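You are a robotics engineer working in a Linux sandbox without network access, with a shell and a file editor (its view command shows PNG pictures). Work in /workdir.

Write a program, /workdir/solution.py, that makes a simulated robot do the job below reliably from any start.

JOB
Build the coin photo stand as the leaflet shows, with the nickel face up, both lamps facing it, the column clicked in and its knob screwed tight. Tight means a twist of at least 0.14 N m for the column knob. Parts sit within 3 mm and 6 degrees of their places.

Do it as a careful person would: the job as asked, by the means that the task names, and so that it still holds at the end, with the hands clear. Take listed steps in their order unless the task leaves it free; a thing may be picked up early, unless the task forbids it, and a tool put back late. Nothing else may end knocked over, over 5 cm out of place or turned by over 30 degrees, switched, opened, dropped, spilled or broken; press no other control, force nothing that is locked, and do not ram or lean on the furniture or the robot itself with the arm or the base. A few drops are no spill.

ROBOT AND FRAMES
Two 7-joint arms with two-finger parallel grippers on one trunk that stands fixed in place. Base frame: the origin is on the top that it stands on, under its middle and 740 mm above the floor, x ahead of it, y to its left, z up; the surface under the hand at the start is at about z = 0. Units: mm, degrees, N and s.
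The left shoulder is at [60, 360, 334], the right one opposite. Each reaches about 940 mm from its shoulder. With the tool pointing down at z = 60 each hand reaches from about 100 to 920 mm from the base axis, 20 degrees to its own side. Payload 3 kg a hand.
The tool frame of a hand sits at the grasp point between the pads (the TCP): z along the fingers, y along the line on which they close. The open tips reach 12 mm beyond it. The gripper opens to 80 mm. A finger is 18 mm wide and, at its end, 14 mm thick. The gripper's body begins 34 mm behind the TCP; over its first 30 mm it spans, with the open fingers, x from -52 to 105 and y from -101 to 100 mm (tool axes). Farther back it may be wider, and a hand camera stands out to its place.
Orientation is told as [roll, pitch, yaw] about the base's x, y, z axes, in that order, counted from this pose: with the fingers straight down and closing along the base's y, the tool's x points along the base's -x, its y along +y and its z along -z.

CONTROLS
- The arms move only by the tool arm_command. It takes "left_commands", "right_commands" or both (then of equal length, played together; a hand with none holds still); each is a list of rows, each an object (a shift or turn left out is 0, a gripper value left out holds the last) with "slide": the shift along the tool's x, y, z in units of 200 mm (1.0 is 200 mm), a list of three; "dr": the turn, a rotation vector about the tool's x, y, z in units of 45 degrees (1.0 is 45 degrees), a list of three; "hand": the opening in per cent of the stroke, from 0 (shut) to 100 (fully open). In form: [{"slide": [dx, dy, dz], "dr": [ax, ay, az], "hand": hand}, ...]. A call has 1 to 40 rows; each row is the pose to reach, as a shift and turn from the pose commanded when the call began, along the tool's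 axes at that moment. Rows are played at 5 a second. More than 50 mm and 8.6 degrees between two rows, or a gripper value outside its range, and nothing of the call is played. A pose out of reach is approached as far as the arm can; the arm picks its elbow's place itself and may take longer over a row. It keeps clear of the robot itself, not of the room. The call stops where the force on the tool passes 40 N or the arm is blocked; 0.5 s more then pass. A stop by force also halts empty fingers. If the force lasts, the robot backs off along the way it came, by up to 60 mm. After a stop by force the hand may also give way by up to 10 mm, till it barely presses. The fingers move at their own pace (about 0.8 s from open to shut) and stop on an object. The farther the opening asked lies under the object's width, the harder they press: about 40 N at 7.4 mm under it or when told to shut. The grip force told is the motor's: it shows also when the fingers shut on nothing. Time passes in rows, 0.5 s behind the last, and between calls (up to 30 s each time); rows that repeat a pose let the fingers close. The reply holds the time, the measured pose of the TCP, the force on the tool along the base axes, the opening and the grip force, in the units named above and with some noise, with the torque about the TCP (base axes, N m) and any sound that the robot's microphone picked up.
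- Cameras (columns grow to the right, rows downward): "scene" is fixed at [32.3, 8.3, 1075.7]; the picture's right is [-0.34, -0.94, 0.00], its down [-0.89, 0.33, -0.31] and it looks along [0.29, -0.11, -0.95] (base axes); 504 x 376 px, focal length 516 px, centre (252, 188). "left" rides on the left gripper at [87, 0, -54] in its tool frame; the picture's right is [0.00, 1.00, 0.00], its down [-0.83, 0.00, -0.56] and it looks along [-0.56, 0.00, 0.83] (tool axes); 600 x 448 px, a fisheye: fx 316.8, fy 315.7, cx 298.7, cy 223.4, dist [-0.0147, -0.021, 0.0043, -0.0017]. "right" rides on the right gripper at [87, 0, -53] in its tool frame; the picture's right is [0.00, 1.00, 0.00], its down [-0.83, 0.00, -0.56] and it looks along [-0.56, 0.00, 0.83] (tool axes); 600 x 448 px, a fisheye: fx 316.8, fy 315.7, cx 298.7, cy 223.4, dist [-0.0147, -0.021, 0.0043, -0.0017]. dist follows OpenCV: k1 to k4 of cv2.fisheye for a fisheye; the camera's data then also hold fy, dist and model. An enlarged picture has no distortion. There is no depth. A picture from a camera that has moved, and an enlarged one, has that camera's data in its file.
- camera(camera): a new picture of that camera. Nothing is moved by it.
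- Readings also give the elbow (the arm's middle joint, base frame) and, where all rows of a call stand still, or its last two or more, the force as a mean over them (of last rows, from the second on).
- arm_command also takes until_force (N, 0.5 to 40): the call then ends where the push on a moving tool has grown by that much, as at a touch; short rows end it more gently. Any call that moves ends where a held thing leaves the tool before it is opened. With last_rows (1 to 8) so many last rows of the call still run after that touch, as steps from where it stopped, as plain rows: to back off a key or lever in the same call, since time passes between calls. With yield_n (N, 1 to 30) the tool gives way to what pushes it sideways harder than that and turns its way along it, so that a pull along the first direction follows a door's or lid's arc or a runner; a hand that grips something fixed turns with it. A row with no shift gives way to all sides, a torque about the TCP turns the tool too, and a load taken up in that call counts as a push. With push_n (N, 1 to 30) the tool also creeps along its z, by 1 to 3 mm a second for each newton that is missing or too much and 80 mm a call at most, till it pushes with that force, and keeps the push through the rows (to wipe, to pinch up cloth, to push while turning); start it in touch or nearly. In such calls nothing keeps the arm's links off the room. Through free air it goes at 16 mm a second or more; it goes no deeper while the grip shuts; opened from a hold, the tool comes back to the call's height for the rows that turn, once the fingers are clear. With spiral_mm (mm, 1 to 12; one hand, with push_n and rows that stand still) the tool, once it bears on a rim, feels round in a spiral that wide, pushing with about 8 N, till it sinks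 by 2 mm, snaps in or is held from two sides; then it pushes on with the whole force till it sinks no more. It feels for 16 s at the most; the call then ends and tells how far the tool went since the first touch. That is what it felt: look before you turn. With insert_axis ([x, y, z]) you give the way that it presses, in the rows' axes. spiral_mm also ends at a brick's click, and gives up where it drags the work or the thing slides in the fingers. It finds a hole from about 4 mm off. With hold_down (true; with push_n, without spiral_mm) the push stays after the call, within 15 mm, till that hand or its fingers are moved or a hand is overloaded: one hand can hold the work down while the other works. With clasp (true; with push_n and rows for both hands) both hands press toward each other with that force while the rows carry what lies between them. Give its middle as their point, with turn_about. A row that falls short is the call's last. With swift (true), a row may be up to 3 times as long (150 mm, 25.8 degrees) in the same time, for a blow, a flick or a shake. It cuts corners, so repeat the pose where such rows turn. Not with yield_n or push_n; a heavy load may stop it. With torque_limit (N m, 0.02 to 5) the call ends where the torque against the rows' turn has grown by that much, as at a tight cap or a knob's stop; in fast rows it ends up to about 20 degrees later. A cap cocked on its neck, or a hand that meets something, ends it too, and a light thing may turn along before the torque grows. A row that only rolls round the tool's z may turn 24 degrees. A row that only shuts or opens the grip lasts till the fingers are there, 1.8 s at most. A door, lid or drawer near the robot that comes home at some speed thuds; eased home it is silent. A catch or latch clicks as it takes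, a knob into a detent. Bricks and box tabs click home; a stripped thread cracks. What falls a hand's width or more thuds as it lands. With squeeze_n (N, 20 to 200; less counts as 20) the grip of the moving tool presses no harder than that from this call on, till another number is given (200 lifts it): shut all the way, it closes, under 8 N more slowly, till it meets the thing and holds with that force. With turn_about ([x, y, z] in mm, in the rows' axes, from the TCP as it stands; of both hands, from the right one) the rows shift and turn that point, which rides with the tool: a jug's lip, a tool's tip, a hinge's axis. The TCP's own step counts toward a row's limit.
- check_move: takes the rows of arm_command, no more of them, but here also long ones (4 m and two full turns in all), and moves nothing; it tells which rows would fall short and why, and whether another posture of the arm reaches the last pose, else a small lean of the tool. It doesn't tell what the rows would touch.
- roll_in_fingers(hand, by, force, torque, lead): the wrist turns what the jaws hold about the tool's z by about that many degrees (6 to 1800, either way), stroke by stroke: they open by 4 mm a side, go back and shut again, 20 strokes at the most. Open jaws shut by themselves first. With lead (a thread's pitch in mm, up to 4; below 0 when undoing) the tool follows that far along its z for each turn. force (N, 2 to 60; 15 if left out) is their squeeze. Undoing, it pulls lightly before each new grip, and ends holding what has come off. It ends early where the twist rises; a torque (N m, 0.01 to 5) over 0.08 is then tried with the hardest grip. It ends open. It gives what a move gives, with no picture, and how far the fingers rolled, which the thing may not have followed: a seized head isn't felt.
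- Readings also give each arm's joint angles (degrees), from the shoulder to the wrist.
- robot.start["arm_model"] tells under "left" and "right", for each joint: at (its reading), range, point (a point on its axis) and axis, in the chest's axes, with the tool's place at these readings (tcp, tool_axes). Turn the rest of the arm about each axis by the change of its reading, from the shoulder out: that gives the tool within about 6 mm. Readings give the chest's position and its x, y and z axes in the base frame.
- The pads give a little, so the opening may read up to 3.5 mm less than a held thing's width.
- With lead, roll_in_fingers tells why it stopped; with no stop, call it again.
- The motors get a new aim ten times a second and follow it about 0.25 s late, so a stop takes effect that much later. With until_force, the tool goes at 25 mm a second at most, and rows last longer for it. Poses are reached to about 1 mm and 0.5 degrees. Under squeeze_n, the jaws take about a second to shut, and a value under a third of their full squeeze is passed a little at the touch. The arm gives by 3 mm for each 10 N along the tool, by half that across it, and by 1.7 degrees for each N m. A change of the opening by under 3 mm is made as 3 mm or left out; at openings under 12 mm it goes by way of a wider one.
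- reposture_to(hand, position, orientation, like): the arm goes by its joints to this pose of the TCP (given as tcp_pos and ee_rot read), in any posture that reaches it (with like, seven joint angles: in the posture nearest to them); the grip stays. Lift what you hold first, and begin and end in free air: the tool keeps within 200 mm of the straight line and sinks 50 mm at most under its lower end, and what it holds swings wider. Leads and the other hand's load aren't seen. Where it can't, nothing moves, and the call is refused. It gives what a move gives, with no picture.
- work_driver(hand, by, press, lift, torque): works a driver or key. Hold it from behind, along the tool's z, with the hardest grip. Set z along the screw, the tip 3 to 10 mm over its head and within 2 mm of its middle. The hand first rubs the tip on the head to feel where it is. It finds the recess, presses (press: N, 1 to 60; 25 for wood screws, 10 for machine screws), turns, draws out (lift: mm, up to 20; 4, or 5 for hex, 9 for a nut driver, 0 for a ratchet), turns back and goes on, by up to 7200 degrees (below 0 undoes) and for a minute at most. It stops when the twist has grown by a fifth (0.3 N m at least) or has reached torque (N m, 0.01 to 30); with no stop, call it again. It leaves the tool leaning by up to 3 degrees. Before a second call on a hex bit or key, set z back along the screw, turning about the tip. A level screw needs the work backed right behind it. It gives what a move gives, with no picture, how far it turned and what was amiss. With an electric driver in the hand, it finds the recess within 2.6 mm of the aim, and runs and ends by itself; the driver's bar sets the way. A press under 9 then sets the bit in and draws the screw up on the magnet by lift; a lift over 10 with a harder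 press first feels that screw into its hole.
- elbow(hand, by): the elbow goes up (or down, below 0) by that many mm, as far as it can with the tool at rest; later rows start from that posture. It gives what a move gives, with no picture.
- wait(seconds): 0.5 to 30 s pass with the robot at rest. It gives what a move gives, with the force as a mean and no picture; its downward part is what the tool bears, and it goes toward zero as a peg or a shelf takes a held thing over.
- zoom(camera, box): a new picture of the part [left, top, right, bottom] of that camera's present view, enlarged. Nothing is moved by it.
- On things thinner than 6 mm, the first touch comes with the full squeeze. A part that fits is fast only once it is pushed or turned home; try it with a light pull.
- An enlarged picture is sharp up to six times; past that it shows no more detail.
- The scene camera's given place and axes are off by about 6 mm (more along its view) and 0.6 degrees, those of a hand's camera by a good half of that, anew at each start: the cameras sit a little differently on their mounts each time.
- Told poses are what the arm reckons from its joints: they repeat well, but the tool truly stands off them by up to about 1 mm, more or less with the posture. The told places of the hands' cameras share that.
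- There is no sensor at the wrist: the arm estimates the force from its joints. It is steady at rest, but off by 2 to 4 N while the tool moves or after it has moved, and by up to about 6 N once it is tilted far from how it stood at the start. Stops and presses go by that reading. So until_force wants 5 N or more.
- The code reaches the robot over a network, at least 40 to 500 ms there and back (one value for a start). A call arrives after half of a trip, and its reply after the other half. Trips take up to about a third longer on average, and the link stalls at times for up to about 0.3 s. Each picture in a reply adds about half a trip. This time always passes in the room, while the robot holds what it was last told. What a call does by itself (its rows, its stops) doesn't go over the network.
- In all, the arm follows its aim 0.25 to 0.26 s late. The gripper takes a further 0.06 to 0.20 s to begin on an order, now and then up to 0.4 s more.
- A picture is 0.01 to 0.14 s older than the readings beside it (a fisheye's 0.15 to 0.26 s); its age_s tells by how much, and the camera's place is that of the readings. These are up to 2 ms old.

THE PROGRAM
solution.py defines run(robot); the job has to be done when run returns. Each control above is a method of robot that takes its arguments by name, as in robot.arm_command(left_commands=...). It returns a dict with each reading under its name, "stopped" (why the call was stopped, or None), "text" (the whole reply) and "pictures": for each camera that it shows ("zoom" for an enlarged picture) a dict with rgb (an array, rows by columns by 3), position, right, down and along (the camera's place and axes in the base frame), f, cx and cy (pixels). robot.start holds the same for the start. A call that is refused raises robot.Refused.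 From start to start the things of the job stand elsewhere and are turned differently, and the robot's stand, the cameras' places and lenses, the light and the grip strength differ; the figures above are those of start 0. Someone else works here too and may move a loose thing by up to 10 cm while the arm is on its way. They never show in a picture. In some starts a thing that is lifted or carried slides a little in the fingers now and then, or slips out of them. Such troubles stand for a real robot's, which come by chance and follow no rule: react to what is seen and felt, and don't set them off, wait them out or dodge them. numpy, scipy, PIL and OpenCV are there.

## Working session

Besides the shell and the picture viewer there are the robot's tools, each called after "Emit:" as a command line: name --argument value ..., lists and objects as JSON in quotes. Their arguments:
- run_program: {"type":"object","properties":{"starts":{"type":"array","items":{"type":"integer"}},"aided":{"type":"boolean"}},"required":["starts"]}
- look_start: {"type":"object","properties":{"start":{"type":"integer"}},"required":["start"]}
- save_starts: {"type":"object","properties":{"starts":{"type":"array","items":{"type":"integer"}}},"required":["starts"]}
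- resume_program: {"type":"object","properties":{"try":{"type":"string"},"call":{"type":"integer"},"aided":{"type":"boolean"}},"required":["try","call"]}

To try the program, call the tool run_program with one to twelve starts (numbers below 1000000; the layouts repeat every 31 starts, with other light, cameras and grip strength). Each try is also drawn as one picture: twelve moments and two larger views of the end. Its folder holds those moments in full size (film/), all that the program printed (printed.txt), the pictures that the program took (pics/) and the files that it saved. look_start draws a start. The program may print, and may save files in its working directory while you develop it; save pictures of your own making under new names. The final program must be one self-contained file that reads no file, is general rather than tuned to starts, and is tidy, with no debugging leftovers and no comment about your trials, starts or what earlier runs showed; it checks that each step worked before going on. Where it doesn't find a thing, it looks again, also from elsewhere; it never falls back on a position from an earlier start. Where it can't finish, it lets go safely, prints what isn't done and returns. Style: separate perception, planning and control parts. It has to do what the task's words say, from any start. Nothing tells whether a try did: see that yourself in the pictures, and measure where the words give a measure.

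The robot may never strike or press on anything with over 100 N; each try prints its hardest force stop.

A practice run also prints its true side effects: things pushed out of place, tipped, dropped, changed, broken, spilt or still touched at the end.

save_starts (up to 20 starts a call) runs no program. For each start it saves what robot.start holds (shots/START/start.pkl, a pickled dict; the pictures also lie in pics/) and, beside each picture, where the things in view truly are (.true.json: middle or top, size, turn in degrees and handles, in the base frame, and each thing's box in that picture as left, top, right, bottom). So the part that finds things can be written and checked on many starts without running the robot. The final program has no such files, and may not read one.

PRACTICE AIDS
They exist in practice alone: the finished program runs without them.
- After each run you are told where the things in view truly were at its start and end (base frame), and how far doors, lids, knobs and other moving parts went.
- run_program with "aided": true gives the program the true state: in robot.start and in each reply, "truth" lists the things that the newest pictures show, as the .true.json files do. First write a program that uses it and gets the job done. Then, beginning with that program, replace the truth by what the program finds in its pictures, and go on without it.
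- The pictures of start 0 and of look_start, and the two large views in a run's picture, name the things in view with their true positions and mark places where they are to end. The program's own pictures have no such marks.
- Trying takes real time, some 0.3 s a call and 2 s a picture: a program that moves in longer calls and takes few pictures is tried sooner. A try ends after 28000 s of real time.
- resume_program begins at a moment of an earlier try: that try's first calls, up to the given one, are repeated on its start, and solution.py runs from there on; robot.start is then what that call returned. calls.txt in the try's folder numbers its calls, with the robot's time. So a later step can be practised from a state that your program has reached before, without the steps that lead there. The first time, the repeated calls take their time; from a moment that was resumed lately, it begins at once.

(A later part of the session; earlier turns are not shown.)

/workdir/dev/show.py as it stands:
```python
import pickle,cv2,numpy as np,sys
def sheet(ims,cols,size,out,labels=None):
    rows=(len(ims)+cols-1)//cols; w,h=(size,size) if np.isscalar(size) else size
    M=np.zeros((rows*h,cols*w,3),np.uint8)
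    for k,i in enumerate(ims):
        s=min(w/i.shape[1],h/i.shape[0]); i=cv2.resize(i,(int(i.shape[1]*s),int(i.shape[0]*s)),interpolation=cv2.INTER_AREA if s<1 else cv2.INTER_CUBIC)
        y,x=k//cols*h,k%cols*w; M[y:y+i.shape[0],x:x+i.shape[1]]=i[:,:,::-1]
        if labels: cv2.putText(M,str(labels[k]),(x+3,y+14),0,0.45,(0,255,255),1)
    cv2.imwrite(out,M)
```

```bash
cd /workdir && cat src/c_view.py src/d_detect.py src/e_track.py src/f_kin.py
```

```text
# ======================================================================================
# Perception: pictures and edges
# ======================================================================================

# For each colour, against the table's wood: mean and spread of log(R/G), log(B/G), log brightness.
PALETTE = np.array([
    [(0.00, 0.01, -0.10), (0.06, 0.09, 0.40)], [(-0.42, 0.20, -0.70), (0.06, 0.06, 0.35)],
    [(-0.14, 0.20, -1.10), (0.09, 0.13, 0.38)], [(-0.20, 0.36, -0.05), (0.04, 0.05, 0.22)],
    [(-0.17, 0.25, 0.35), (0.06, 0.07, 0.25)], [(0.58, 0.18, -0.35), (0.20, 0.12, 0.45)],
    [(0.24, 0.35, -0.80), (0.12, 0.07, 0.30)], [(-0.45, 0.62, -0.50), (0.16, 0.15, 0.45)]], np.float32)
HEADINGS = 8


def as_bytes(shares):
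    return np.rint(255 * shares).astype(np.uint8)


class View:
    """A picture from a hand camera, with the means to project into it and measure its edges."""

    def __init__(self, picture, mount_error, hand_bodies=()):
        self.rgb, self.mount_error = picture["rgb"], mount_error
        axes = np.array([picture["right"], picture["down"], picture["along"]]).T
        self.told = pose(picture["position"], Rotation.from_matrix(axes).as_matrix())
        self.focal = np.array([picture["f"], picture.get("fy", picture["f"])])
        self.middle = np.array([picture["cx"], picture["cy"]]) - 0.5
        self.distortion = picture.get("dist")
        self.size = np.array(self.rgb.shape[1::-1])
        self.pyramid = [cv2.GaussianBlur(np.log(self.rgb.astype(np.float32) + 14), (0, 0), 0.6)]
        for _ in range(4):
            self.pyramid.append(cv2.pyrDown(self.pyramid[-1]))
        self.edge_maps = {}
        rows, columns = np.indices(self.rgb.shape[:2])
        self.clear = as_bytes(~self.covered(hand_bodies))
        self.clear[:3] = self.clear[-3:] = self.clear[:, :3] = self.clear[:, -3:] = 0
        if self.distortion is not None:
            self.clear[np.hypot(columns - self.middle[0], rows - self.middle[1]) > 0.97 * self.focal[0]] = 0

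    @property
    def pose(self):
        return self.told @ self.mount_error

    def covered(self, bodies):
        """The pixels that show any of these bodies."""
        mask = np.zeros((*self.rgb.shape[:2], 1), np.uint8)
        for body in bodies:
            for solid in body.shape.solids:
                pixels = self.project(transform(body.pose, solid.rims()))
                cv2.fillConvexPoly(mask, cv2.convexHull(np.clip(pixels, -9e3, 9e3).astype(np.int32)), 1)
        return mask > 0

    @cached_property
    def colours(self):
        """For each pixel, how likely each colour is."""
        logs = np.log(cv2.GaussianBlur(self.rgb.astype(np.float32), (0, 0), 0.7) + 8)
        red, green, blue = np.moveaxis(logs, 2, 0)
        features = np.stack([red - green, blue - green, logs.mean(2)], 2)
        wooden = (abs(red - green - 0.3) < 0.19) & (abs(green - blue - 0.55) < 0.25) & (green > 4)
        features -= np.median(features[wooden], 0) if wooden.any() else 0
        misses = np.dstack([length((features - mean) / deviation) for mean, deviation in PALETTE])
        odds = (1 + misses ** 2 / 8) ** -6 / np.sqrt(PALETTE[:, 1].prod(1))
        return as_bytes(odds / odds.sum(2, keepdims=True))

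    def edge_map(self, reach):
        """For each pixel and heading, how well an edge shows within `reach` pixels."""
        if reach not in self.edge_maps:
            image = cv2.GaussianBlur(self.pyramid[0], (0, 0), 0.3 + reach / 5)
            dx, dy = (cv2.Sobel(image, -1, *order, scale=(1 + reach / 4) / 8) for order in ((1, 0), (0, 1)))
            angles = np.arange(HEADINGS, dtype=np.float32) * np.pi / HEADINGS
            slopes = np.stack([((np.cos(a) * dy - np.sin(a) * dx) ** 2).sum(2) for a in angles], 2)
            strongest = slopes.max(2, keepdims=True)
            shown = (slopes / (strongest + 1e-9)) ** 3 * strongest / (strongest + 0.07 ** 2)
            shown = cv2.dilate(shown, cv2.getStructuringElement(cv2.MORPH_ELLIPSE, (reach | 1,) * 2))
            self.edge_maps[reach] = as_bytes(cv2.GaussianBlur(shown, (0, 0), reach / 3))
        return self.edge_maps[reach]

    def sample(self, layers, pixels, layer=slice(None)):
        """The values, from 0 to 1, that layers of bytes hold at some pixels."""
        columns, rows = (np.minimum(np.maximum(pixels[..., axis] + 0.5, 0), self.size[axis] - 1).astype(int)
                         for axis in (0, 1))
        return layers[rows, columns, layer] / np.float32(255)

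    def project(self, points):
        camera = self.pose
        local = (points - camera[:3, 3]) @ camera[:3, :3]
        radius = np.hypot(local[..., 0], local[..., 1]) + 1e-9
        angle = np.arctan2(radius, local[..., 2])
        if self.distortion is None:
            stretch = np.tan(np.minimum(angle, 1.5))
        else:
            square, (k1, k2, k3, k4) = np.minimum(angle, 1.2) ** 2, self.distortion
            stretch = angle * (1 + square * (k1 + square * (k2 + square * (k3 + square * k4))))
        return self.middle + self.focal * local[..., :2] * (stretch / radius)[..., None]

    def visible(self, points, blockers=()):
        """Which points are in the picture and hidden neither by the hand nor by the blockers."""
        seen, eye = self.sample(self.clear, self.project(points), 0) > 0, self.pose[:3, 3]
        ways = unit(points - eye)
        for body in blockers:
            to_body = body.centre - eye
            near = seen & ((ways @ to_body) ** 2 > to_body @ to_body - body.shape.radius ** 2)
            if near.any():
                seen[near] = ~body.hides(points[near], eye)
        return seen

    def edge_points(self, body, blockers=()):
        """A body's visible edge points and their directions, in the body's own frame."""
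        points, tangents = body.shape.edges(transform(inverse(body.pose), self.pose[:3, 3]))
        seen = self.visible(transform(body.pose, points), blockers)
        return points[seen], tangents[seen]

    def find_edges(self, points, tangents, width):
        """Looks across each expected edge for a real one within about `width` mm.

        Returns the direction of the search, the distance found along it, how well an edge
        shows there (0 to 1) and the size of a pixel in mm.
        """
        across = unit(cross(points - self.pose[:3, 3], tangents))
        pixels = self.project(points)
        along = unit(self.project(points + 0.1 * tangents) - pixels)
        normal = along[:, ::-1] * (1, -1)
        scale = np.sum((self.project(points + 0.1 * across) - pixels) * normal, axis=1) / 0.1
        normal, scale = normal * np.sign(scale)[:, None], np.abs(scale) + 1e-6
        width_px = max(width * np.median(scale), 0.8)
        step = max(0.8, width_px / 4)
        level = min(int(np.log2(step / 0.8)), len(self.pyramid) - 1)
        steps = np.arange(-int(2.5 * width_px / step) - 2, int(2.5 * width_px / step) + 3) * step
        profile = 0
        for slide in np.arange(-2, 3) * 1.3 * step:
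            grid = (pixels + slide * along)[:, None] + steps[:, None] * normal[:, None]
            profile = profile + cv2.remap(self.pyramid[level], (grid / 2 ** level).astype(np.float32),
                                          None, cv2.INTER_LINEAR, borderMode=cv2.BORDER_REPLICATE)
        slope = length(profile[:, 2:] - profile[:, :-2]) / 5
        before, peak, after = slope[:, :-2], slope[:, 1:-1], slope[:, 2:]
        is_peak = (peak > before) & (peak >= after)
        bend = np.where(is_peak, before - 2 * peak + after, -1)
        where = steps[2:-2] + is_peak * step * (before - after) / (2 * bend)
        weights = is_peak * peak ** 2 / (peak ** 2 + 0.12 ** 2) * np.exp(-(where / width_px) ** 2 / 2)
        offsets = (weights ** 2 * where).sum(1) / ((weights ** 2).sum(1) + 1e-9) / scale
        return across, offsets, weights.max(1), 1 / scale


def edge_equations(view, body, edges, width, frame):
    """The normal equations for the twist, in `frame`, that brings a body onto a view's edges."""
    points, tangents = transform(body.pose, edges[0]), edges[1] @ body.pose[:3, :3].T
    if len(points) == 0:
        return np.zeros((0, 6)), np.zeros(0), np.zeros(0), np.zeros(0)
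    across, offsets, strength, pixel = view.find_edges(points, tangents, width)
    across = across @ frame[:3, :3]
    lever = np.radians(cross(transform(inverse(frame), points), across))
    weights = strength / (0.3 ** 2 + (0.6 * pixel) ** 2 + (0.5 * width) ** 2) / 4
    return np.hstack([across, lever]), offsets, weights, strength


def fit_pose(body, views, widths, prior, spreads, blockers=(), axes=np.eye(3)):
    """Moves a body till its edges meet those in the views; returns the share that they support.

    `prior` is the expected pose and `spreads` how far it may be off, along and about `axes`.
    """
    stiffness = np.diag(1 / np.square(spreads))
    if body.kind.round:
        stiffness[3:, 3:] += 100 * np.outer(prior[:3, 2] @ axes, prior[:3, 2] @ axes)
    strengths = [np.zeros(0)]
    for width in widths:
        edges = [view.edge_points(body, blockers) for view in views]
        for _ in range(3):
            frame = pose(body.centre, axes)
            back = pose_to_twist(inverse(frame) @ prior @ inverse(body.pose) @ frame)
            matrix, vector, strengths = stiffness.copy(), stiffness @ back, [np.zeros(0)]
            for view, seen in zip(views, edges):
                rows, offsets, weights, strength = edge_equations(view, body, seen, width, frame)
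                matrix += rows.T @ (rows * weights[:, None])
                vector += rows.T @ (offsets * weights)
                strengths.append(strength)
            twist = np.linalg.solve(matrix, vector)
            body.pose = frame @ twist_to_pose(twist) @ inverse(frame) @ body.pose
            if np.abs(twist).max() < 0.04 * width:
                break
    strengths = np.concatenate(strengths)
    return strengths.sum() / (len(strengths) + 10)


def calibrate(base, views, widths, blockers=()):
    """Finds how the cameras sit on their mounts, and the base's pose, from views of the base."""
    errors = list({id(view.mount_error): view.mount_error for view in views}.values())
    spreads = np.concatenate([(50, 50, 0.3, 0.05, 0.05, 20), *[(3, 3, 6, 0.4, 0.4, 0.4)] * len(errors)])
    stiffness = 1 / np.square(spreads)
    for width in np.repeat(widths, 2):
        frame = pose(base.centre)
        level = pose(base.pose[:3, 3] * (1, 1, 0), (align(base.pose[:3, 2], Z) @ base.pose)[:3, :3])
        back = [pose_to_twist(inverse(frame) @ level @ inverse(base.pose) @ frame)]
        back += [-pose_to_twist(error) for error in errors]
        matrix, vector = np.diag(stiffness), stiffness * np.concatenate(back)
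        for view in views:
            edges = view.edge_points(base, blockers)
            rows, offsets, weights, _ = edge_equations(view, base, edges, width, frame)
            own = -edge_equations(view, base, edges, width, view.pose)[0]
            rows = np.hstack([rows, *(own * (error is view.mount_error) for error in errors)])
            matrix += rows.T @ (rows * weights[:, None])
            vector += rows.T @ (offsets * weights)
        first, *others = np.linalg.solve(matrix, vector).reshape(-1, 6)
        base.pose = frame @ twist_to_pose(first) @ inverse(frame) @ base.pose
        for error, twist in zip(errors, others):
            error[:] = error @ twist_to_pose(twist)


# ======================================================================================
# Perception: finding things
# ======================================================================================

FOUND = 0.42
WORK_AREA = (np.arange(100.0, 700.0, 4), np.arange(-680.0, 640.0, 4))


def resting(kind, rotation, place, floor):
    """The pose of a thing that rests on a floor, with its centre over a place."""
    centre = transform(rotation, kind.shape.centre)
    lowest = transform(rotation, kind.shape.vertices)[:, 2].min()
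    return shift(place[0] - centre[0], place[1] - centre[1], floor - lowest) @ rotation


def thin_out(count, limit):
    return np.linspace(0, count - 1, min(count, limit)).astype(int)


def headings_of(directions):
    return np.rint(np.arctan2(directions[..., 1], directions[..., 0]) * HEADINGS / np.pi).astype(int) % HEADINGS


def colour_seeds(kind, views, known, limit):
    """Places where the views agree on a patch of a thing's colours that no known thing explains."""
    colours = list({solid.colours[0] for solid in kind.shape.solids if solid.colours} - {WOOD})
    heights = ([z for z in (8.0, 20, 34, 48, 72) if z < 2 * kind.shape.radius] if kind.seats
               else [transform(kind.rests[0], kind.shape.centre)[2]])
    grid = np.stack(np.meshgrid(*WORK_AREA, heights, indexing="ij"), -1)
    explained = [ROBOT_FEET, *(thing for thing in known if thing.kind.seats or thing.kind is LEAFLET)]
    total = 0
    for view in views:
        clear = view.clear[..., 0] * ~ndimage.binary_dilation(view.covered(explained)[..., 0], iterations=3)
        patches = as_bytes(np.sqrt(np.minimum(view.colours[..., colours].sum(2) / 255, 1)))
        layers = np.dstack([patches, view.edge_map(4).max(2) if kind.seats else clear, clear])
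        total = total + view.sample(layers & clear[..., None], view.project(grid))
    patches, edges = (total[..., layer] / (total[..., 2] + 0.5) for layer in (0, 1))
    patches = patches ** 3 * edges
    for thing in known:
        near = patches > 0.02
        patches[near] *= thing.distance(grid[near]) > (5 if thing.kind is BASE else -1)
    blur = np.sort(kind.shape.high - kind.shape.low)[1] / 9
    best = ndimage.gaussian_filter(patches, (blur, blur, 0)).max(2)
    peaks = (best == ndimage.maximum_filter(best, int(2 * blur) + 1)) & (best > 0.05 * best.max())
    return grid[:, :, 0][peaks][np.argsort(-best[peaks])[:limit]]


def match(thing, view, offsets, tolerance, blockers, limit):
    """How well a thing, moved by each offset, meets a view's edges and colours; and its share in view."""
    eye, centre = view.pose[:3, 3], thing.centre
    shifts = (view.project(centre + offsets) - view.project(centre))[:, None]
    points, tangents = thing.shape.edges(transform(inverse(thing.pose), eye))
    some = thin_out(len(points), limit)
    points, tangents = transform(thing.pose, points[some]), tangents[some] @ thing.pose[:3, :3].T
    seen = view.visible(points, blockers)
    if seen.sum() < 8:
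        return np.zeros(len(offsets)), 0.0
    points, tangents = points[seen], tangents[seen]
    pixels = view.project(points)
    headings = headings_of(view.project(points + tangents) - pixels)
    reach = 2 ** round(np.log2(max(2, tolerance * view.focal[0] / length(centre - eye))))
    score = view.sample(view.edge_map(reach), pixels + shifts, headings).mean(1)
    if thing.kind.paint is not None:
        skin, paint = thing.kind.paint
        some = thin_out(len(skin), 2 * limit)
        skin, paint = transform(thing.pose, skin[some]), paint[some]
        shown = view.visible(skin, (thing, *blockers))
< truncated lines 276-296 >
...ew for view in sorted(worth, key=worth.get, reverse=True)[:count] if worth[view]]


def slide(things, views, tolerance, steps):
    """Each thing with its score, shifted over the table to where it fits best."""
    offsets = tolerance * np.array([(x, y, 0) for x in range(-steps, steps + 1)
                                    for y in range(-steps, steps + 1)])
    scores = [rate(thing, views, (), offsets, tolerance, 50) for thing in things]
    return [(score.max(), thing.at(pose(offsets[score.argmax()]) @ thing.pose))
            for score, thing in zip(scores, things)]


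def trials(kind, rest, seed, tolerance, floor):
    """A thing at a seed in all the headings that can be told apart."""
    upright = abs(rest[2, 2]) > 0.999
    reach = length(((kind.shape.vertices - kind.shape.centre) @ rest[:3, :3].T)[:, :2]).max()
    span = 360 / kind.symmetry if upright else 180 if kind.reversible and kind.symmetry > 1 else 360
    headings = [0] if upright and kind.round else spread(0, span, 150 * tolerance / reach)
    return [Thing(kind, resting(kind, turn(Z, heading) @ rest, seed, floor)) for heading in headings]


def ranked(scored):
    return sorted(scored, key=lambda entry: -entry[0])


def search(kind, views, known, seeds, rests, count=1):
    """The things of a kind near these seeds that fit the views best, each with its score."""
    tolerance = np.clip(kind.shape.radius / 14, 3, 12)
    if kind is BASE:
        known = [other for other in known if other.seat is None]
    blockers = [other for other in known if other.shape.high[2] > 30]
    guesses, fitted, chosen = [], [], []
    for seed in seeds:
        near = best_views(kind, seed, views, 3)
        on_base = any(other.kind is BASE and other.distance(seed * (1, 1, 0) + 12 * Z) < 0 for other in known)
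        floor = 0 if not kind.seats else BASE.shape.solids[0].z1 if on_base else BOARD_TOP / 2
        for rest in rests if near else ():
            guesses += ranked(slide(trials(kind, rest, seed, tolerance, floor), near, tolerance, 8))[:3]
    for _, thing in ranked(guesses)[:8 * count]:
        near = best_views(kind, thing.centre, views, 5)
        if not near:
            continue
        if tolerance > 5:
            turned = [thing.at(about(thing.centre, turn(Z, by)) @ thing.pose) for by in range(-8, 9, 2)]
            thing = ranked(slide(turned, near, 4, round(tolerance / 2)))[0][1]
        lean, rise = (8, 4) if kind.seats else (0.1, 0.3)
        fit_pose(thing, near, (3, 1.8, 1), thing.pose, (20, 20, rise, lean, lean, 20), blockers)
        thing.views = near
        if not overlaps(thing, known):
            fitted.append((rate(thing, near, blockers)[0], thing))
    for score, thing in ranked(fitted):
        if len(chosen) < count and not overlaps(thing, [other for _, other in chosen]):
            chosen.append((score, thing))
    return chosen


def find(kind, views, known, count=1, hints=()):
    """The things of a kind that the views show, each with its score; fewer if some don't show."""
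    if kind is COLUMN:
        seeds = [(thing.pose @ COLUMN_HOLDER)[:3, 3] for thing in known if thing.kind is CAMERA_BOARD]
        seeds += [hint + 45 * (x * X + y * Y) for hint in hints for x in range(-2, 3) for y in range(-2, 3)]
    elif kind is LEAFLET:       # its colour also fills the space behind it
        seeds = [seed - nearer * X for seed in colour_seeds(kind, views, known, 3) for nearer in (130, 50, 210)]
    else:
        seeds = [*hints, *colour_seeds(kind, views, known, 14)]
    usual = 8 if kind.round else 2 + count
    found = []
    for some, rests in ((seeds[:usual], kind.rests), (seeds[usual:], kind.rests), (seeds, kind.rare_rests)):
        if len(found) < count:
            others = [*known, *(thing for _, thing in found)]
            found += [(score, thing) for score, thing in search(kind, views, others, some, rests, count)
                      if score > FOUND]
    return ranked(found)[:count]


def overlaps(thing, others):
    """Whether a good part of a thing lies inside others, or the other way round."""
    def buried(one, other):
        return np.mean(other.distance(transform(one.pose, one.shape.skin[0])) < 0) > 0.25
    return any(buried(thing, other) and other.kind.seats or other.distance(thing.centre) < -1.5
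               or other.kind.seats and buried(other, thing) for other in others)


def find_wall(views):
    """Where the wall on the right meets the table."""
    line = np.stack(np.meshgrid(np.arange(180.0, 740, 8), np.arange(NEAREST_WALL + 20, -900, -3), [0]), -1)[:, :, 0]
    shown = count = 0
    for view in views:
        pixels = view.project(line)
        seen = view.sample(view.clear, pixels, 0)
        shown += (seen * view.sample(view.edge_map(4), pixels, headings_of(view.project(line + X) - pixels))).sum(1)
        count += seen.sum(1)
    score = shown / (count + 10)
    return line[score.argmax(), 0, 1] + 10 if score.max() > 0.55 else NEAREST_WALL


# ======================================================================================
# Perception: measuring things from near
# ======================================================================================


def same_poses(thing):
    """The poses that all describe a thing as it lies."""
    ends = [thing.pose]
    if thing.kind.reversible:
        ends.append(thing.pose @ about(thing.shape.centre, turn(Y, 180)))
    return [end @ twin for end in ends for twin in thing.kind.twins]


def settled(thing):
    """The nearest pose in which a thing rests flat on the table or on a board."""
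    kind = thing.kind
    place, rest = min(itertools.product(same_poses(thing), kind.rests + kind.rare_rests),
                      key=lambda pair: angle_between(pair[0][2, :3], pair[1][2, :3]))
    rotation = align(place[:3, :3] @ rest[2, :3], Z) @ pose(rotation=place[:3, :3])
    flat = min((resting(kind, rotation, thing.centre, floor) for floor in (0, BOARD_TOP)),
               key=lambda flat: abs(transform(flat, kind.shape.centre)[2] - thing.centre[2]))
    return flat @ inverse(place) @ thing.pose


def is_flat(thing, lean=9):
    flat = thing.at(settled(thing))
    return angle_between(flat.pose[2, :3], thing.pose[2, :3]) < lean and abs(flat.centre[2] - thing.centre[2]) < 5


def unroll(thing):
    """Turns a round thing about its axis till its x lies level."""
    if thing.kind.round and abs(thing.pose[2, 2]) < 0.999:
        thing.pose = thing.pose @ turn(Z, np.degrees(np.arctan2(-thing.pose[2, 0], thing.pose[2, 1] + 1e-9)))


def measure(thing, views, blockers):
    """Refines a loose thing's pose; returns the share of its edges that the views support."""
    free = thing.at(thing.pose)
    tried = [(fit_pose(free, views, (1.8, 1, 0.6), thing.pose, (3, 3, 2, 4, 4, 8), blockers), free)]
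    for flat in map(settled, filter(is_flat, (thing, free))):
        level = thing.at(flat)
        support = fit_pose(level, views, (3, 1.8, 1, 0.6), flat, (20, 20, 0.2, 0.05, 0.05, 20), blockers)
        tried.append((support + 0.05, level))
    support, best = ranked(tried)[0]
    thing.pose = best.pose
    return support


def turn_lamp_right(lamp, views, blockers):
    """Turns a lamp's model so that its bright panel is where the views show it."""
    face = np.array([(x, 8.6, z) for x in spread(-12, 12, 6) for z in spread(30, 64, 6)])
    evidence = 0.0
    for side, place in ((1, lamp.pose), (-1, lamp.pose @ turn(Z, 180))):
        points = transform(place, face)
        for view in views:
            seen = view.visible(points, blockers)
            facing = unit(view.pose[:3, 3] - points.mean(0)) @ place[:3, 1]
            if view.distortion is not None and facing > 0.15 and seen.any():
                colours = view.sample(view.colours, view.project(points[seen])).mean(0)
                evidence += side * facing * seen.mean() * (1 - 2 * colours[[BLACK, FELT, PLUM]].sum())
    if evidence < 0:
        lamp.pose = lamp.pose @ turn(Z, 180)


def measure_held(part, tool, views, blockers):
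    """Refines the pose of a part in the fingers, where it may have slid; returns its support."""
    axes, expected, tried = tool[:3, :3], part.pose, []
    for slid, tipped in ((0, 0), (4, 0), (9, 0), (15, 0), (2, 8), (2, -8), (3, 18), (3, -18)):
        trial = part.at(pose(-slid * way_out(tool)) @ about(tool[:3, 3], turn(axes[:, 1], tipped)) @ expected)
        support = fit_pose(trial, views, (2, 1.2, 0.7, 0.45), trial.pose, (2, 1, 2, 0.7, 3, 0.7), blockers, axes)
        tried.append((support - 0.04 * bool(tried), trial.pose))
    support, part.pose = ranked(tried)[0]
    return support


def measure_base(base, views, blockers):
    """Refines the pose of the base, which stands flat on the table; returns its support."""
    level = pose(base.pose[:3, 3] * (1, 1, 0), (align(base.pose[:3, 2], Z) @ base.pose)[:3, :3])
    return fit_pose(base, views, (3, 1.8, 1, 0.5), level, (4, 4, 0.3, 0.08, 0.08, 3), blockers)


def find_at_seat(kind, goal, views, blockers):
    """The part that the views show in a seat or on the way down to it, or None."""
    tried = []
    for height in np.linspace(0, kind.entry, 3 + kind.entry // 20):
        trial = Thing(kind, shift(z=height) @ goal)
        support = fit_pose(trial, views, (3, 1.8, 1, 0.5), trial.pose, (0.4, 0.4, 4, 1, 1, 2), blockers)
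        tried.append((support - 0.04 * bool(tried), trial))
    support, part = ranked(tried)[0]
    note("seated", support, pose_to_twist(inverse(goal) @ part.pose))
    if kind is LAMP:
        turn_lamp_right(part, views, blockers)
    return part if support > 0.5 and part.pose[2, 3] > goal[2, 3] - 4 else None


def is_home(part, goal):
    """Whether a part is at its goal, all the way down and turned the right way."""
    off = pose_to_twist(inverse(goal) @ part.pose)
    return length(off[:2]) < 3 and off[2] < 3 and length(off[3:]) < 6


def has_left(thing, views, blockers):
    """Whether the views that show a thing's place well agree that it isn't there."""
    scores = [match(thing, view, np.zeros((1, 3)), 3, blockers, 200) for view in views
              if length(view.pose[:3, 3] - thing.centre) < 450]
    scores = [score[0] for score, share in scores if share > 0.7]
    return bool(scores) and max(scores) < 0.16


# ======================================================================================
# Planning: the arms' kinematics
# ======================================================================================

SIDES = {"left": 1, "right": -1}
JOINT_AXES = (2, 1, 2, 1, 2, 1, 2)
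LINKS = np.array([(0, 0, 0), (0, 0, 0), (0, 0, 316), (82.5, 0, 0), (-82.5, 0, 384), (0, 0, 0), (-88, 0, 0)])
TOOL_LENGTH = 207.0
JOINT_LOW = np.array([-164, -99, -164, 6, -164, -33, -209.0])
JOINT_HIGH = np.array([164, 99, 164, 174, 164, 179, 119.0])
PARKED = np.array([0, -35, 0, 105, 0, 110, -45.0])
READY = np.array([0, -25, 0, 135, 0, 70, -45.0])
CAMERA_MOUNT = shift(87, 0, -54) @ turn(Y, -34.2) @ turn(Z, 90)
# Balls that cover an arm: the joint that carries each, its centre there and its radius.
ARM_BALLS = ((2, (0, 0, -70), 62), (2, (0, 0, 0), 62), (3, (0, 55, 0), 68), (3, (0, -55, 0), 68),
             (3, (-82, 0, 70), 62), (3, (-82, 0, 160), 62), (3, (-82, 0, 240), 75),
             (4, (0, 50, -80), 58), (4, (0, -50, -80), 58), (4, (0, 65, 0), 64), (4, (0, -65, 0), 64),
             (5, (-45, 0, 0), 70), (6, (0, 0, -5), 62))
BALL_RADII = np.array([radius for _, _, radius in ARM_BALLS], float)


def shoulder(side):
    return np.array([60, 360 * SIDES[side], 334.0])


def spins(axis, angles):
    """Rotations about a coordinate axis by angles in radians."""
    first, second = (axis + 1) % 3, (axis + 2) % 3
    matrices = np.zeros((len(angles), 3, 3))
    matrices[:, axis, axis] = 1
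    matrices[:, first, first] = matrices[:, second, second] = np.cos(angles)
    matrices[:, second, first], matrices[:, first, second] = np.sin(angles), -np.sin(angles)
    return matrices


def forward(side, postures):
    """For each posture, the tool's pose and the centres of the balls that cover the arm."""
    angles = np.radians(np.atleast_2d(postures))
    angles[:, ::2] *= -SIDES[side]
    place, axes, frames = shoulder(side), np.eye(3), []
    for axis, link, angle in zip(JOINT_AXES, LINKS, angles.T):
        place, axes = place + axes @ link, axes @ spins(axis, angle)
        frames.append((place, axes))
    tools = np.tile(np.eye(4), (len(angles), 1, 1))
    tools[:, :3, :3], tools[:, :3, 3] = axes, place + TOOL_LENGTH * axes[:, :, 2]
    return tools, np.stack([frames[joint][0] + frames[joint][1] @ centre for joint, centre, _ in ARM_BALLS], 1)


def postures_for(side, tool, last_joint=np.arange(-204, 116, 4.0)):
    """The postures that reach a tool pose, solved in closed form for each angle of the last joint."""
    mirror = np.array([1, -SIDES[side], 1])
    axes, place = tool[:3, :3] * mirror * mirror[:, None], (tool[:3, 3] - shoulder(side)) * mirror
    q7 = np.radians(last_joint)
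    hand = axes @ spins(2, -q7)
    wrist = place - TOOL_LENGTH * axes[:, 2] - hand @ LINKS[6]
    upper, lower = LINKS[2] + LINKS[3], LINKS[4]
    found = []
    with np.errstate(invalid="ignore"):
        bend = (length(wrist) ** 2 - upper @ upper - lower @ lower) / (2 * length(upper) * length(lower))
        q4 = np.arccos(bend) + np.radians(angle_between(upper, lower))
        in_forearm, in_hand = upper @ spins(1, q4) + lower, np.einsum("nji,nj->ni", hand, wrist)
        swing = np.arccos(in_forearm[:, 2] / np.hypot(in_hand[:, 0], in_hand[:, 2]))
        for q6 in np.array([swing, -swing]) - np.arctan2(in_hand[:, 0], in_hand[:, 2]):
            in_wrist = np.einsum("nij,nj->ni", spins(1, q6), in_hand)
            q5 = np.arctan2(in_forearm[:, 1], in_forearm[:, 0]) - np.arctan2(in_wrist[:, 1], in_wrist[:, 0])
            arm = hand @ spins(1, -q6) @ spins(2, -q5) @ spins(1, -q4)
            for sign in (1, -1):
                q1 = np.arctan2(sign * arm[:, 1, 2], sign * arm[:, 0, 2])
                q3 = np.arctan2(sign * arm[:, 2, 1], -sign * arm[:, 2, 0])
                angles = np.degrees([q1, sign * np.arccos(arm[:, 2, 2]), q3, q4, q5, q6])
                found.append(np.vstack([(angles + 180) % 360 - 180, last_joint]).T)
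    found = np.concatenate(found)
    return found[np.all((found > JOINT_LOW + 4) & (found < JOINT_HIGH - 4), axis=1)]


def posture_near(side, tool, posture):
    """The posture for a tool pose that is nearest to a given one, or None."""
    found = postures_for(side, tool, posture[6] + np.arange(-40, 40.1, 1))
    return found[length(found - posture).argmin()] if len(found) else None


def strain(postures):
    """How unwelcome postures are: twisted, near the joints' stops or nearly stretched."""
    room = np.minimum(postures - JOINT_LOW, JOINT_HIGH - postures)
    return ((postures[:, 2] / 70) ** 2 + (postures[:, 4] / 120) ** 2 + (postures[:, 0] / 120) ** 2
            + (np.maximum(0, 22 - room) ** 2).sum(1) / 120 + np.maximum(0, 55 - postures[:, 3]) / 10)
```

```bash
cd /workdir && cat build.sh dev/tail.py dev/ev.sh dev/lg.sh dev/vw.py; ls; ls tries | tail -30; nproc; free -m
```

```text
#!/bin/sh
cd /workdir; cat src/*.py > dev/sol.py; cat dev/sol.py dev/tail.py > solution.py


# ---------------- development hooks ----------------
import time as _time, pickle as _pickle, traceback as _tb, os as _os, re as _re
np.set_printoptions(suppress=True, precision=2, linewidth=220)
_log = open("log.txt", "w")
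def note(*words):
    print("   #", *[round(float(w), 2) if isinstance(w, (float, np.floating)) else w for w in words], file=_log, flush=True)
class _Spy:
    def __init__(s, robot): s.r = robot; s.start = robot.start; s.Refused = robot.Refused; s.n = 0; s.pics = []; s.last = robot.start
    def __getattr__(s, name):
        def call(**k):
            s.n += 1
            try: r = getattr(s.r, name)(**k)
            except s.r.Refused as e:
                print(s.n, name, "REFUSED", e, {a: np.round(b).tolist() for a, b in k.items() if a in ("position", "orientation", "like", "box")}, file=_log, flush=True); raise
            if name in ("camera", "zoom"):
                p = list(r["pictures"].values())[0]; h = k["camera"]
                q = {**p, "rgb": cv2.imencode(".png", p["rgb"])[1]}
                s.pics.append((s.n, h, name, q, {x: s.last[h + "_" + x] for x in ("tcp_pos", "ee_rot", "gripper_width")},
                               [(t.kind.name, t.pose.copy(), t.seat is not None) for t in _B[0].world.things], _B[0].arms[h].mount_error.copy(), r.get("truth")))
                if name == "camera": print(s.n, "camera", file=_log)
                return r
            if name == "check_move":
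                print(s.n, "   # check", r["text"][:300], file=_log); return r
            s.last = r
            h = k.get("hand") or ("left" if "left_commands" in k else "right" if "right_commands" in k else None)
            if h:
                o = {a: (len(b) if a.endswith("commands") else np.round(b, 2).tolist()) for a, b in k.items() if a not in ("hand", "position", "orientation", "like", "insert_axis")}
                o = " ".join("%s=%s" % (a[-8:], b) for a, b in o.items())
                extra = " ".join(l for l in r["text"].split("\n") if not _re.match(r"(left.joints|right.joints|left_|right_|time|chest|head pan|It is shown|truth|stopped in row.*changed by as much)", l))[:600]
                dq = "dq%.0f" % np.abs(np.array(k["like"]) - r[h + "_joint angles"]).max() if "like" in k else ""
                print(s.n, "t%.0f" % r["time"], name[:4], h[0], o, np.array(r[h + "_tcp_pos"]), np.round(r[h + "_ee_rot"]), *(["q", str(np.round(r[h + "_joint angles"]).astype(int).tolist()).replace(" ", "")] if "like" in k or "steer" in [f.name for f in _tb.extract_stack()] else []), "w", r[h + "_gripper_width"], "g", r[h + "_grip_force"], "F", np.array(r[h + "_force"]), "M", np.array(r[h + "_torque"]), dq, "STOP" if r["stopped"] else "", extra, file=_log, flush=True)
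            return r
        return call
_B = []
_init = Scout.__init__
def _spy_init(self, robot): _B.append(self); _init(self, robot)
Builder.__init__ = _spy_init
_run = run
def run(robot):
    spy = _Spy(robot); t = _time.time()
    try: _run(spy)
    except Exception: _tb.print_exc(file=_log); print("CRASH", _tb.format_exc()[-120:])
    note("real time", _time.time() - t, "cpu", _time.process_time())
    _pickle.dump(spy.pics, open("pics.pkl", "wb"))
    _pickle.dump(([(t.kind.name, t.pose, t.seat) for t in _B[0].world.things], _B[0].world.wall, _B[0].world.postures), open("world.pkl", "wb"))
#!/bin/bash
# ev.sh RUN [from] : the events of a run
W=${W:-230} /workdir/dev/lg.sh $1 | grep -E "#|push_n|roll|STOP|REFUSED|heard|Error|File|queeze" | uniq | sed -e 's/head pan, tilt: [^]]*]//' -e 's/ M \[[^]]*\]//' | awk -v p="${2:-==}" '$0~p{f=1} f'
#!/bin/bash
# lg.sh RUN [from-pattern] : compact log without travel lines
d=$(ls -d /workdir/runs/$1* | head -1)
grep -v "camera$" $d/log.txt | grep -v " repo .* dq[0-9]*  *$" | sed -e 's/  */ /g' -e 's/\[ /[/g' -e 's/ \]/]/g' -e 's/commands=/n/' | cut -c1-${W:-330}
from common import *
K={k.name:k for k in NAMES.values()}
def rundir(r): return glob.glob(f'/workdir/runs/{r}*')[0] if '_' not in r else f'/workdir/runs/{r}'
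def load(r): return pickle.load(open(rundir(r)+'/pics.pkl','rb'))
def toolof(d): return pose(d['tcp_pos'],Rotation.from_euler('xyz',d['ee_rot'],degrees=True).as_matrix())@DOWN
def view_of(e):
    n,h,name,q,d,things,E,truth=e; T=toolof(d)
    v=View({**q,'rgb':cv2.imdecode(q['rgb'],-1)},E,[Body(fingers(d['gripper_width']),T),Body(PALM,T)]); v.tool=T; v.n=n; v.hand=h
    return v,[Thing(K[k],p) for k,p,s in things]
if __name__=='__main__':
    P={e[0]:e for e in load(sys.argv[1])}; ims=[]; raw='raw' in sys.argv
    for n in [int(a) for a in sys.argv[2:] if a.isdigit()]:
        v,th=view_of(P[n]); im=v.rgb.copy() if raw else draw(v,th,th)
        if im.shape[0]!=600: im=np.pad(im,((0,600-im.shape[0]),(0,0),(0,0)))
        cv2.putText(im,str(n),(5,20),0,.7,(255,255,0),2); ims.append(im)
    sheet(ims,min(3,len(ims)),(600,600) if len(ims)<4 else (500,500),'m.png')
def world_at_end(r):
    th,wall,post=pickle.load(open(rundir(r)+'/world.pkl','rb')); w=World(); w.unexplored=[]; w.wall=wall; w.postures=post
    for k,p,s in th:
        t=Thing(K[k],p); t.seat=None if s is None else min(t.kind.seats,key=lambda x:np.abs(x-s).sum()); w.things.append(t)
    return w
build.sh
dev
pics
runs
shots
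solution.py
src
start0
2
               total        used        free      shared  buff/cache   available
Mem:            3984         335        3442          13         434        3649
Swap:              0           0           0ls: cannot access 'tries': No such file or directory
```

```bash
cd /workdir && sed -n 62,100p src/d_detect.py; ls runs | tail -20; cat dev/t7.py; cat dev/common.py
```

```text
    headings = headings_of(view.project(points + tangents) - pixels)
    reach = 2 ** round(np.log2(max(2, tolerance * view.focal[0] / length(centre - eye))))
    score = view.sample(view.edge_map(reach), pixels + shifts, headings).mean(1)
    if thing.kind.paint is not None:
        skin, paint = thing.kind.paint
        some = thin_out(len(skin), 2 * limit)
        skin, paint = transform(thing.pose, skin[some]), paint[some]
        shown = view.visible(skin, (thing, *blockers))
        inside = view.sample(view.colours, view.project(skin[shown]) + shifts)
        inside = (inside * paint[shown]).sum((1, 2)) / (shown.sum() + 1e-6)
        across = 1.6 * tolerance * unit(cross(points - eye, tangents))
        halo = np.concatenate([points + across, points - across])
        halo = halo[~thing.hides(2 * halo - eye, eye, 0)]
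        outside = view.sample(view.colours, view.project(halo) + shifts, thing.shape.solids[0].colours[0])
        score = score * (0.15 + inside) * (1 - outside.sum(1) / (len(halo) + 1))
    return score, seen.mean()


def rate(thing, views, blockers, offsets=np.zeros((1, 3)), tolerance=2.5, limit=200):
    scores, shares = zip(*(match(thing, view, offsets, tolerance, blockers, limit) for view in views))
    return np.square(shares) @ np.array(scores) / (np.square(shares).sum() + 0.1)


def best_views(kind, place, views, count):
    """The wide views that show the most of a thing's surroundings, from nearest."""
    around = place * (1, 1, 0) + 0.6 * kind.shape.radius * np.array([X, -X, Y, -Y, Z, 0 * Z])
    worth = {view: view.visible(around).mean() ** 2 / length(view.pose[:3, 3] - place)
             for view in views if view.distortion is not None}
    return [view for view in sorted(worth, key=worth.get, reverse=True)[:count] if worth[view]]


def slide(things, views, tolerance, steps):
    """Each thing with its score, shifted over the table to where it fits best."""
    offsets = tolerance * np.array([(x, y, 0) for x in range(-steps, steps + 1)
                                    for y in range(-steps, steps + 1)])
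    scores = [rate(thing, views, (), offsets, tolerance, 50) for thing in things]
    return [(score.max(), thing.at(pose(offsets[score.argmax()]) @ thing.pose))
            for score, thing in zip(scores, things)]

018_start8
019_start8
020_start0
020_start1
020_start11
020_start13
020_start14
020_start15
020_start2
020_start3
020_start4
020_start5
020_start6
020_start9
021_start11
021_start14
021_start4
021_start5
021_start6
021_start9
from vw import *
P={e[0]:e for e in load('021_start4')}
def get(*ns):
    V=[view_of(P[n])[0] for n in ns]; th=view_of(P[ns[0]])[1]; return V,th
V,th=get(190,191); L=min((t for t in th if t.kind is LAMP),key=lambda t:length(t.centre-(339,258,8))); B=[t.bulk for t in th if t is not L]
print(L.centre,L.pose[:3,:3])
free=L.at(L.pose); print('free',fit_pose(free,V,(1.8,1,.6),L.pose,(3,3,2,4,4,8),B),free.centre,free.pose[2,:3])
for t in (L,free):
    f=settled(t); lv=L.at(f); print(is_flat(t),lv.centre,fit_pose(lv,V,(3,1.8,1,.6),f,(20,20,.2,.05,.05,20),B),lv.centre,lv.pose[2,:3])
flat=lv
V2,th2=get(196,197); L2=min((t for t in th2 if t.kind is LAMP),key=lambda t:length(t.centre-(339,258,8))); print(L2.centre,L2.pose[2,:3])
for t in (L2,flat):
    lv=L.at(settled(t)); print(fit_pose(lv,V2,(3,1.8,1,.6),lv.pose,(20,20,.2,.05,.05,20),B),lv.centre,lv.pose[2,:3])
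ims=[draw(v,[lv],[]) for v in (V[1],V2[1])]
V3,th3=get(208,209,210); T=V3[0].tool
Tg=toolof({'tcp_pos':[356.4,278.1,20.3],'ee_rot':[0,-30,-130]})
true_hold=inverse(Tg)@lv.pose; H=min((t for t in th3 if t.kind is LAMP),key=lambda t:length(t.centre-T[:3,3])); B=[t.bulk for t in th3 if t is not H]
print('believed vs true hold',pose_to_twist(inverse(T)@H.pose@inverse(true_hold)))
for name,exp in (('believed',H.pose),('true',T@true_hold)):
  for slid,tipped in ((0, 0), (4, 0), (9, 0), (15, 0), (2, 8), (2, -8), (3, 18), (3, -18)):
    t=H.at(pose(-slid*way_out(T))@about(T[:3,3],turn(T[:3,1],tipped))@exp)
    s=fit_pose(t,V3,(2,1.2,.7,.45),t.pose,(2,1,2,.7,3,.7),B,T[:3,:3]); print(name,slid,tipped,round(s,2),pose_to_twist(inverse(T)@t.pose@inverse(true_hold)),[len(v.edge_points(t,B)[0]) for v in V3])
ims+=[draw(v,[H.at(T@true_hold)],[]) for v in V3[1:]]
sheet(ims,2,(600,600),'m.png')
import sys,pickle,json,glob,time,os
sys.path.insert(0,'/workdir/dev')
from sol import *
import sol
from show import sheet
np.set_printoptions(suppress=True,precision=2,linewidth=200)
NAMES={'photo stand base':BASE,'coin stage':STAGE,'nickel capsule':CAPSULE,'diffuser tube':TUBE,'plug-in lamp':LAMP,'height spacer':SPACER,'camera arm':ARM,'macro camera':CAMERA,'square column':COLUMN,'column knob':KNOB,'photo stand leaflet':LEAFLET,'stage parts board':STAGE_BOARD,'camera parts board':CAMERA_BOARD}
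def truth_of(s):
    out={}
    for f in glob.glob(f'/workdir/shots/{s}/pics/*.true.json'):
        t=json.load(open(f)); t=t if isinstance(t,list) else t['things']
        for e in t:
            if e['name'] in NAMES: out[(e['name'],tuple(e['centre']))]=e
    return list(out.values())
def draw(view,bodies,blockers=(),col=(0,255,255),im=None,k=1):
    im=cv2.resize(view.rgb,None,fx=k,fy=k,interpolation=cv2.INTER_CUBIC) if im is None else im
    for b in bodies:
        P,_=view.edge_points(b,[o for o in blockers if o is not b])
        for u,v in view.project(transform(b.pose,P)): cv2.circle(im,(int(((u+.5)*k-.5)*16),int(((v+.5)*k-.5)*16)),12,col,-1,cv2.LINE_AA,4)
    return im
def survey(s):
    D=pickle.load(open(f'/workdir/runs/008_start{s}/data.pkl','rb')); E={h:np.eye(4) for h in('left','right')}; V=[]
    for h,n,p,T,q in D:
        if n=='wide': v=View(p,E[h],[Body(fingers(80),T),Body(PALM,T)]); v.hand=h; V.append(v)
    return V,E
STARTS=(0,1,2,3,4,5,6,8,9,10,12,13)
```

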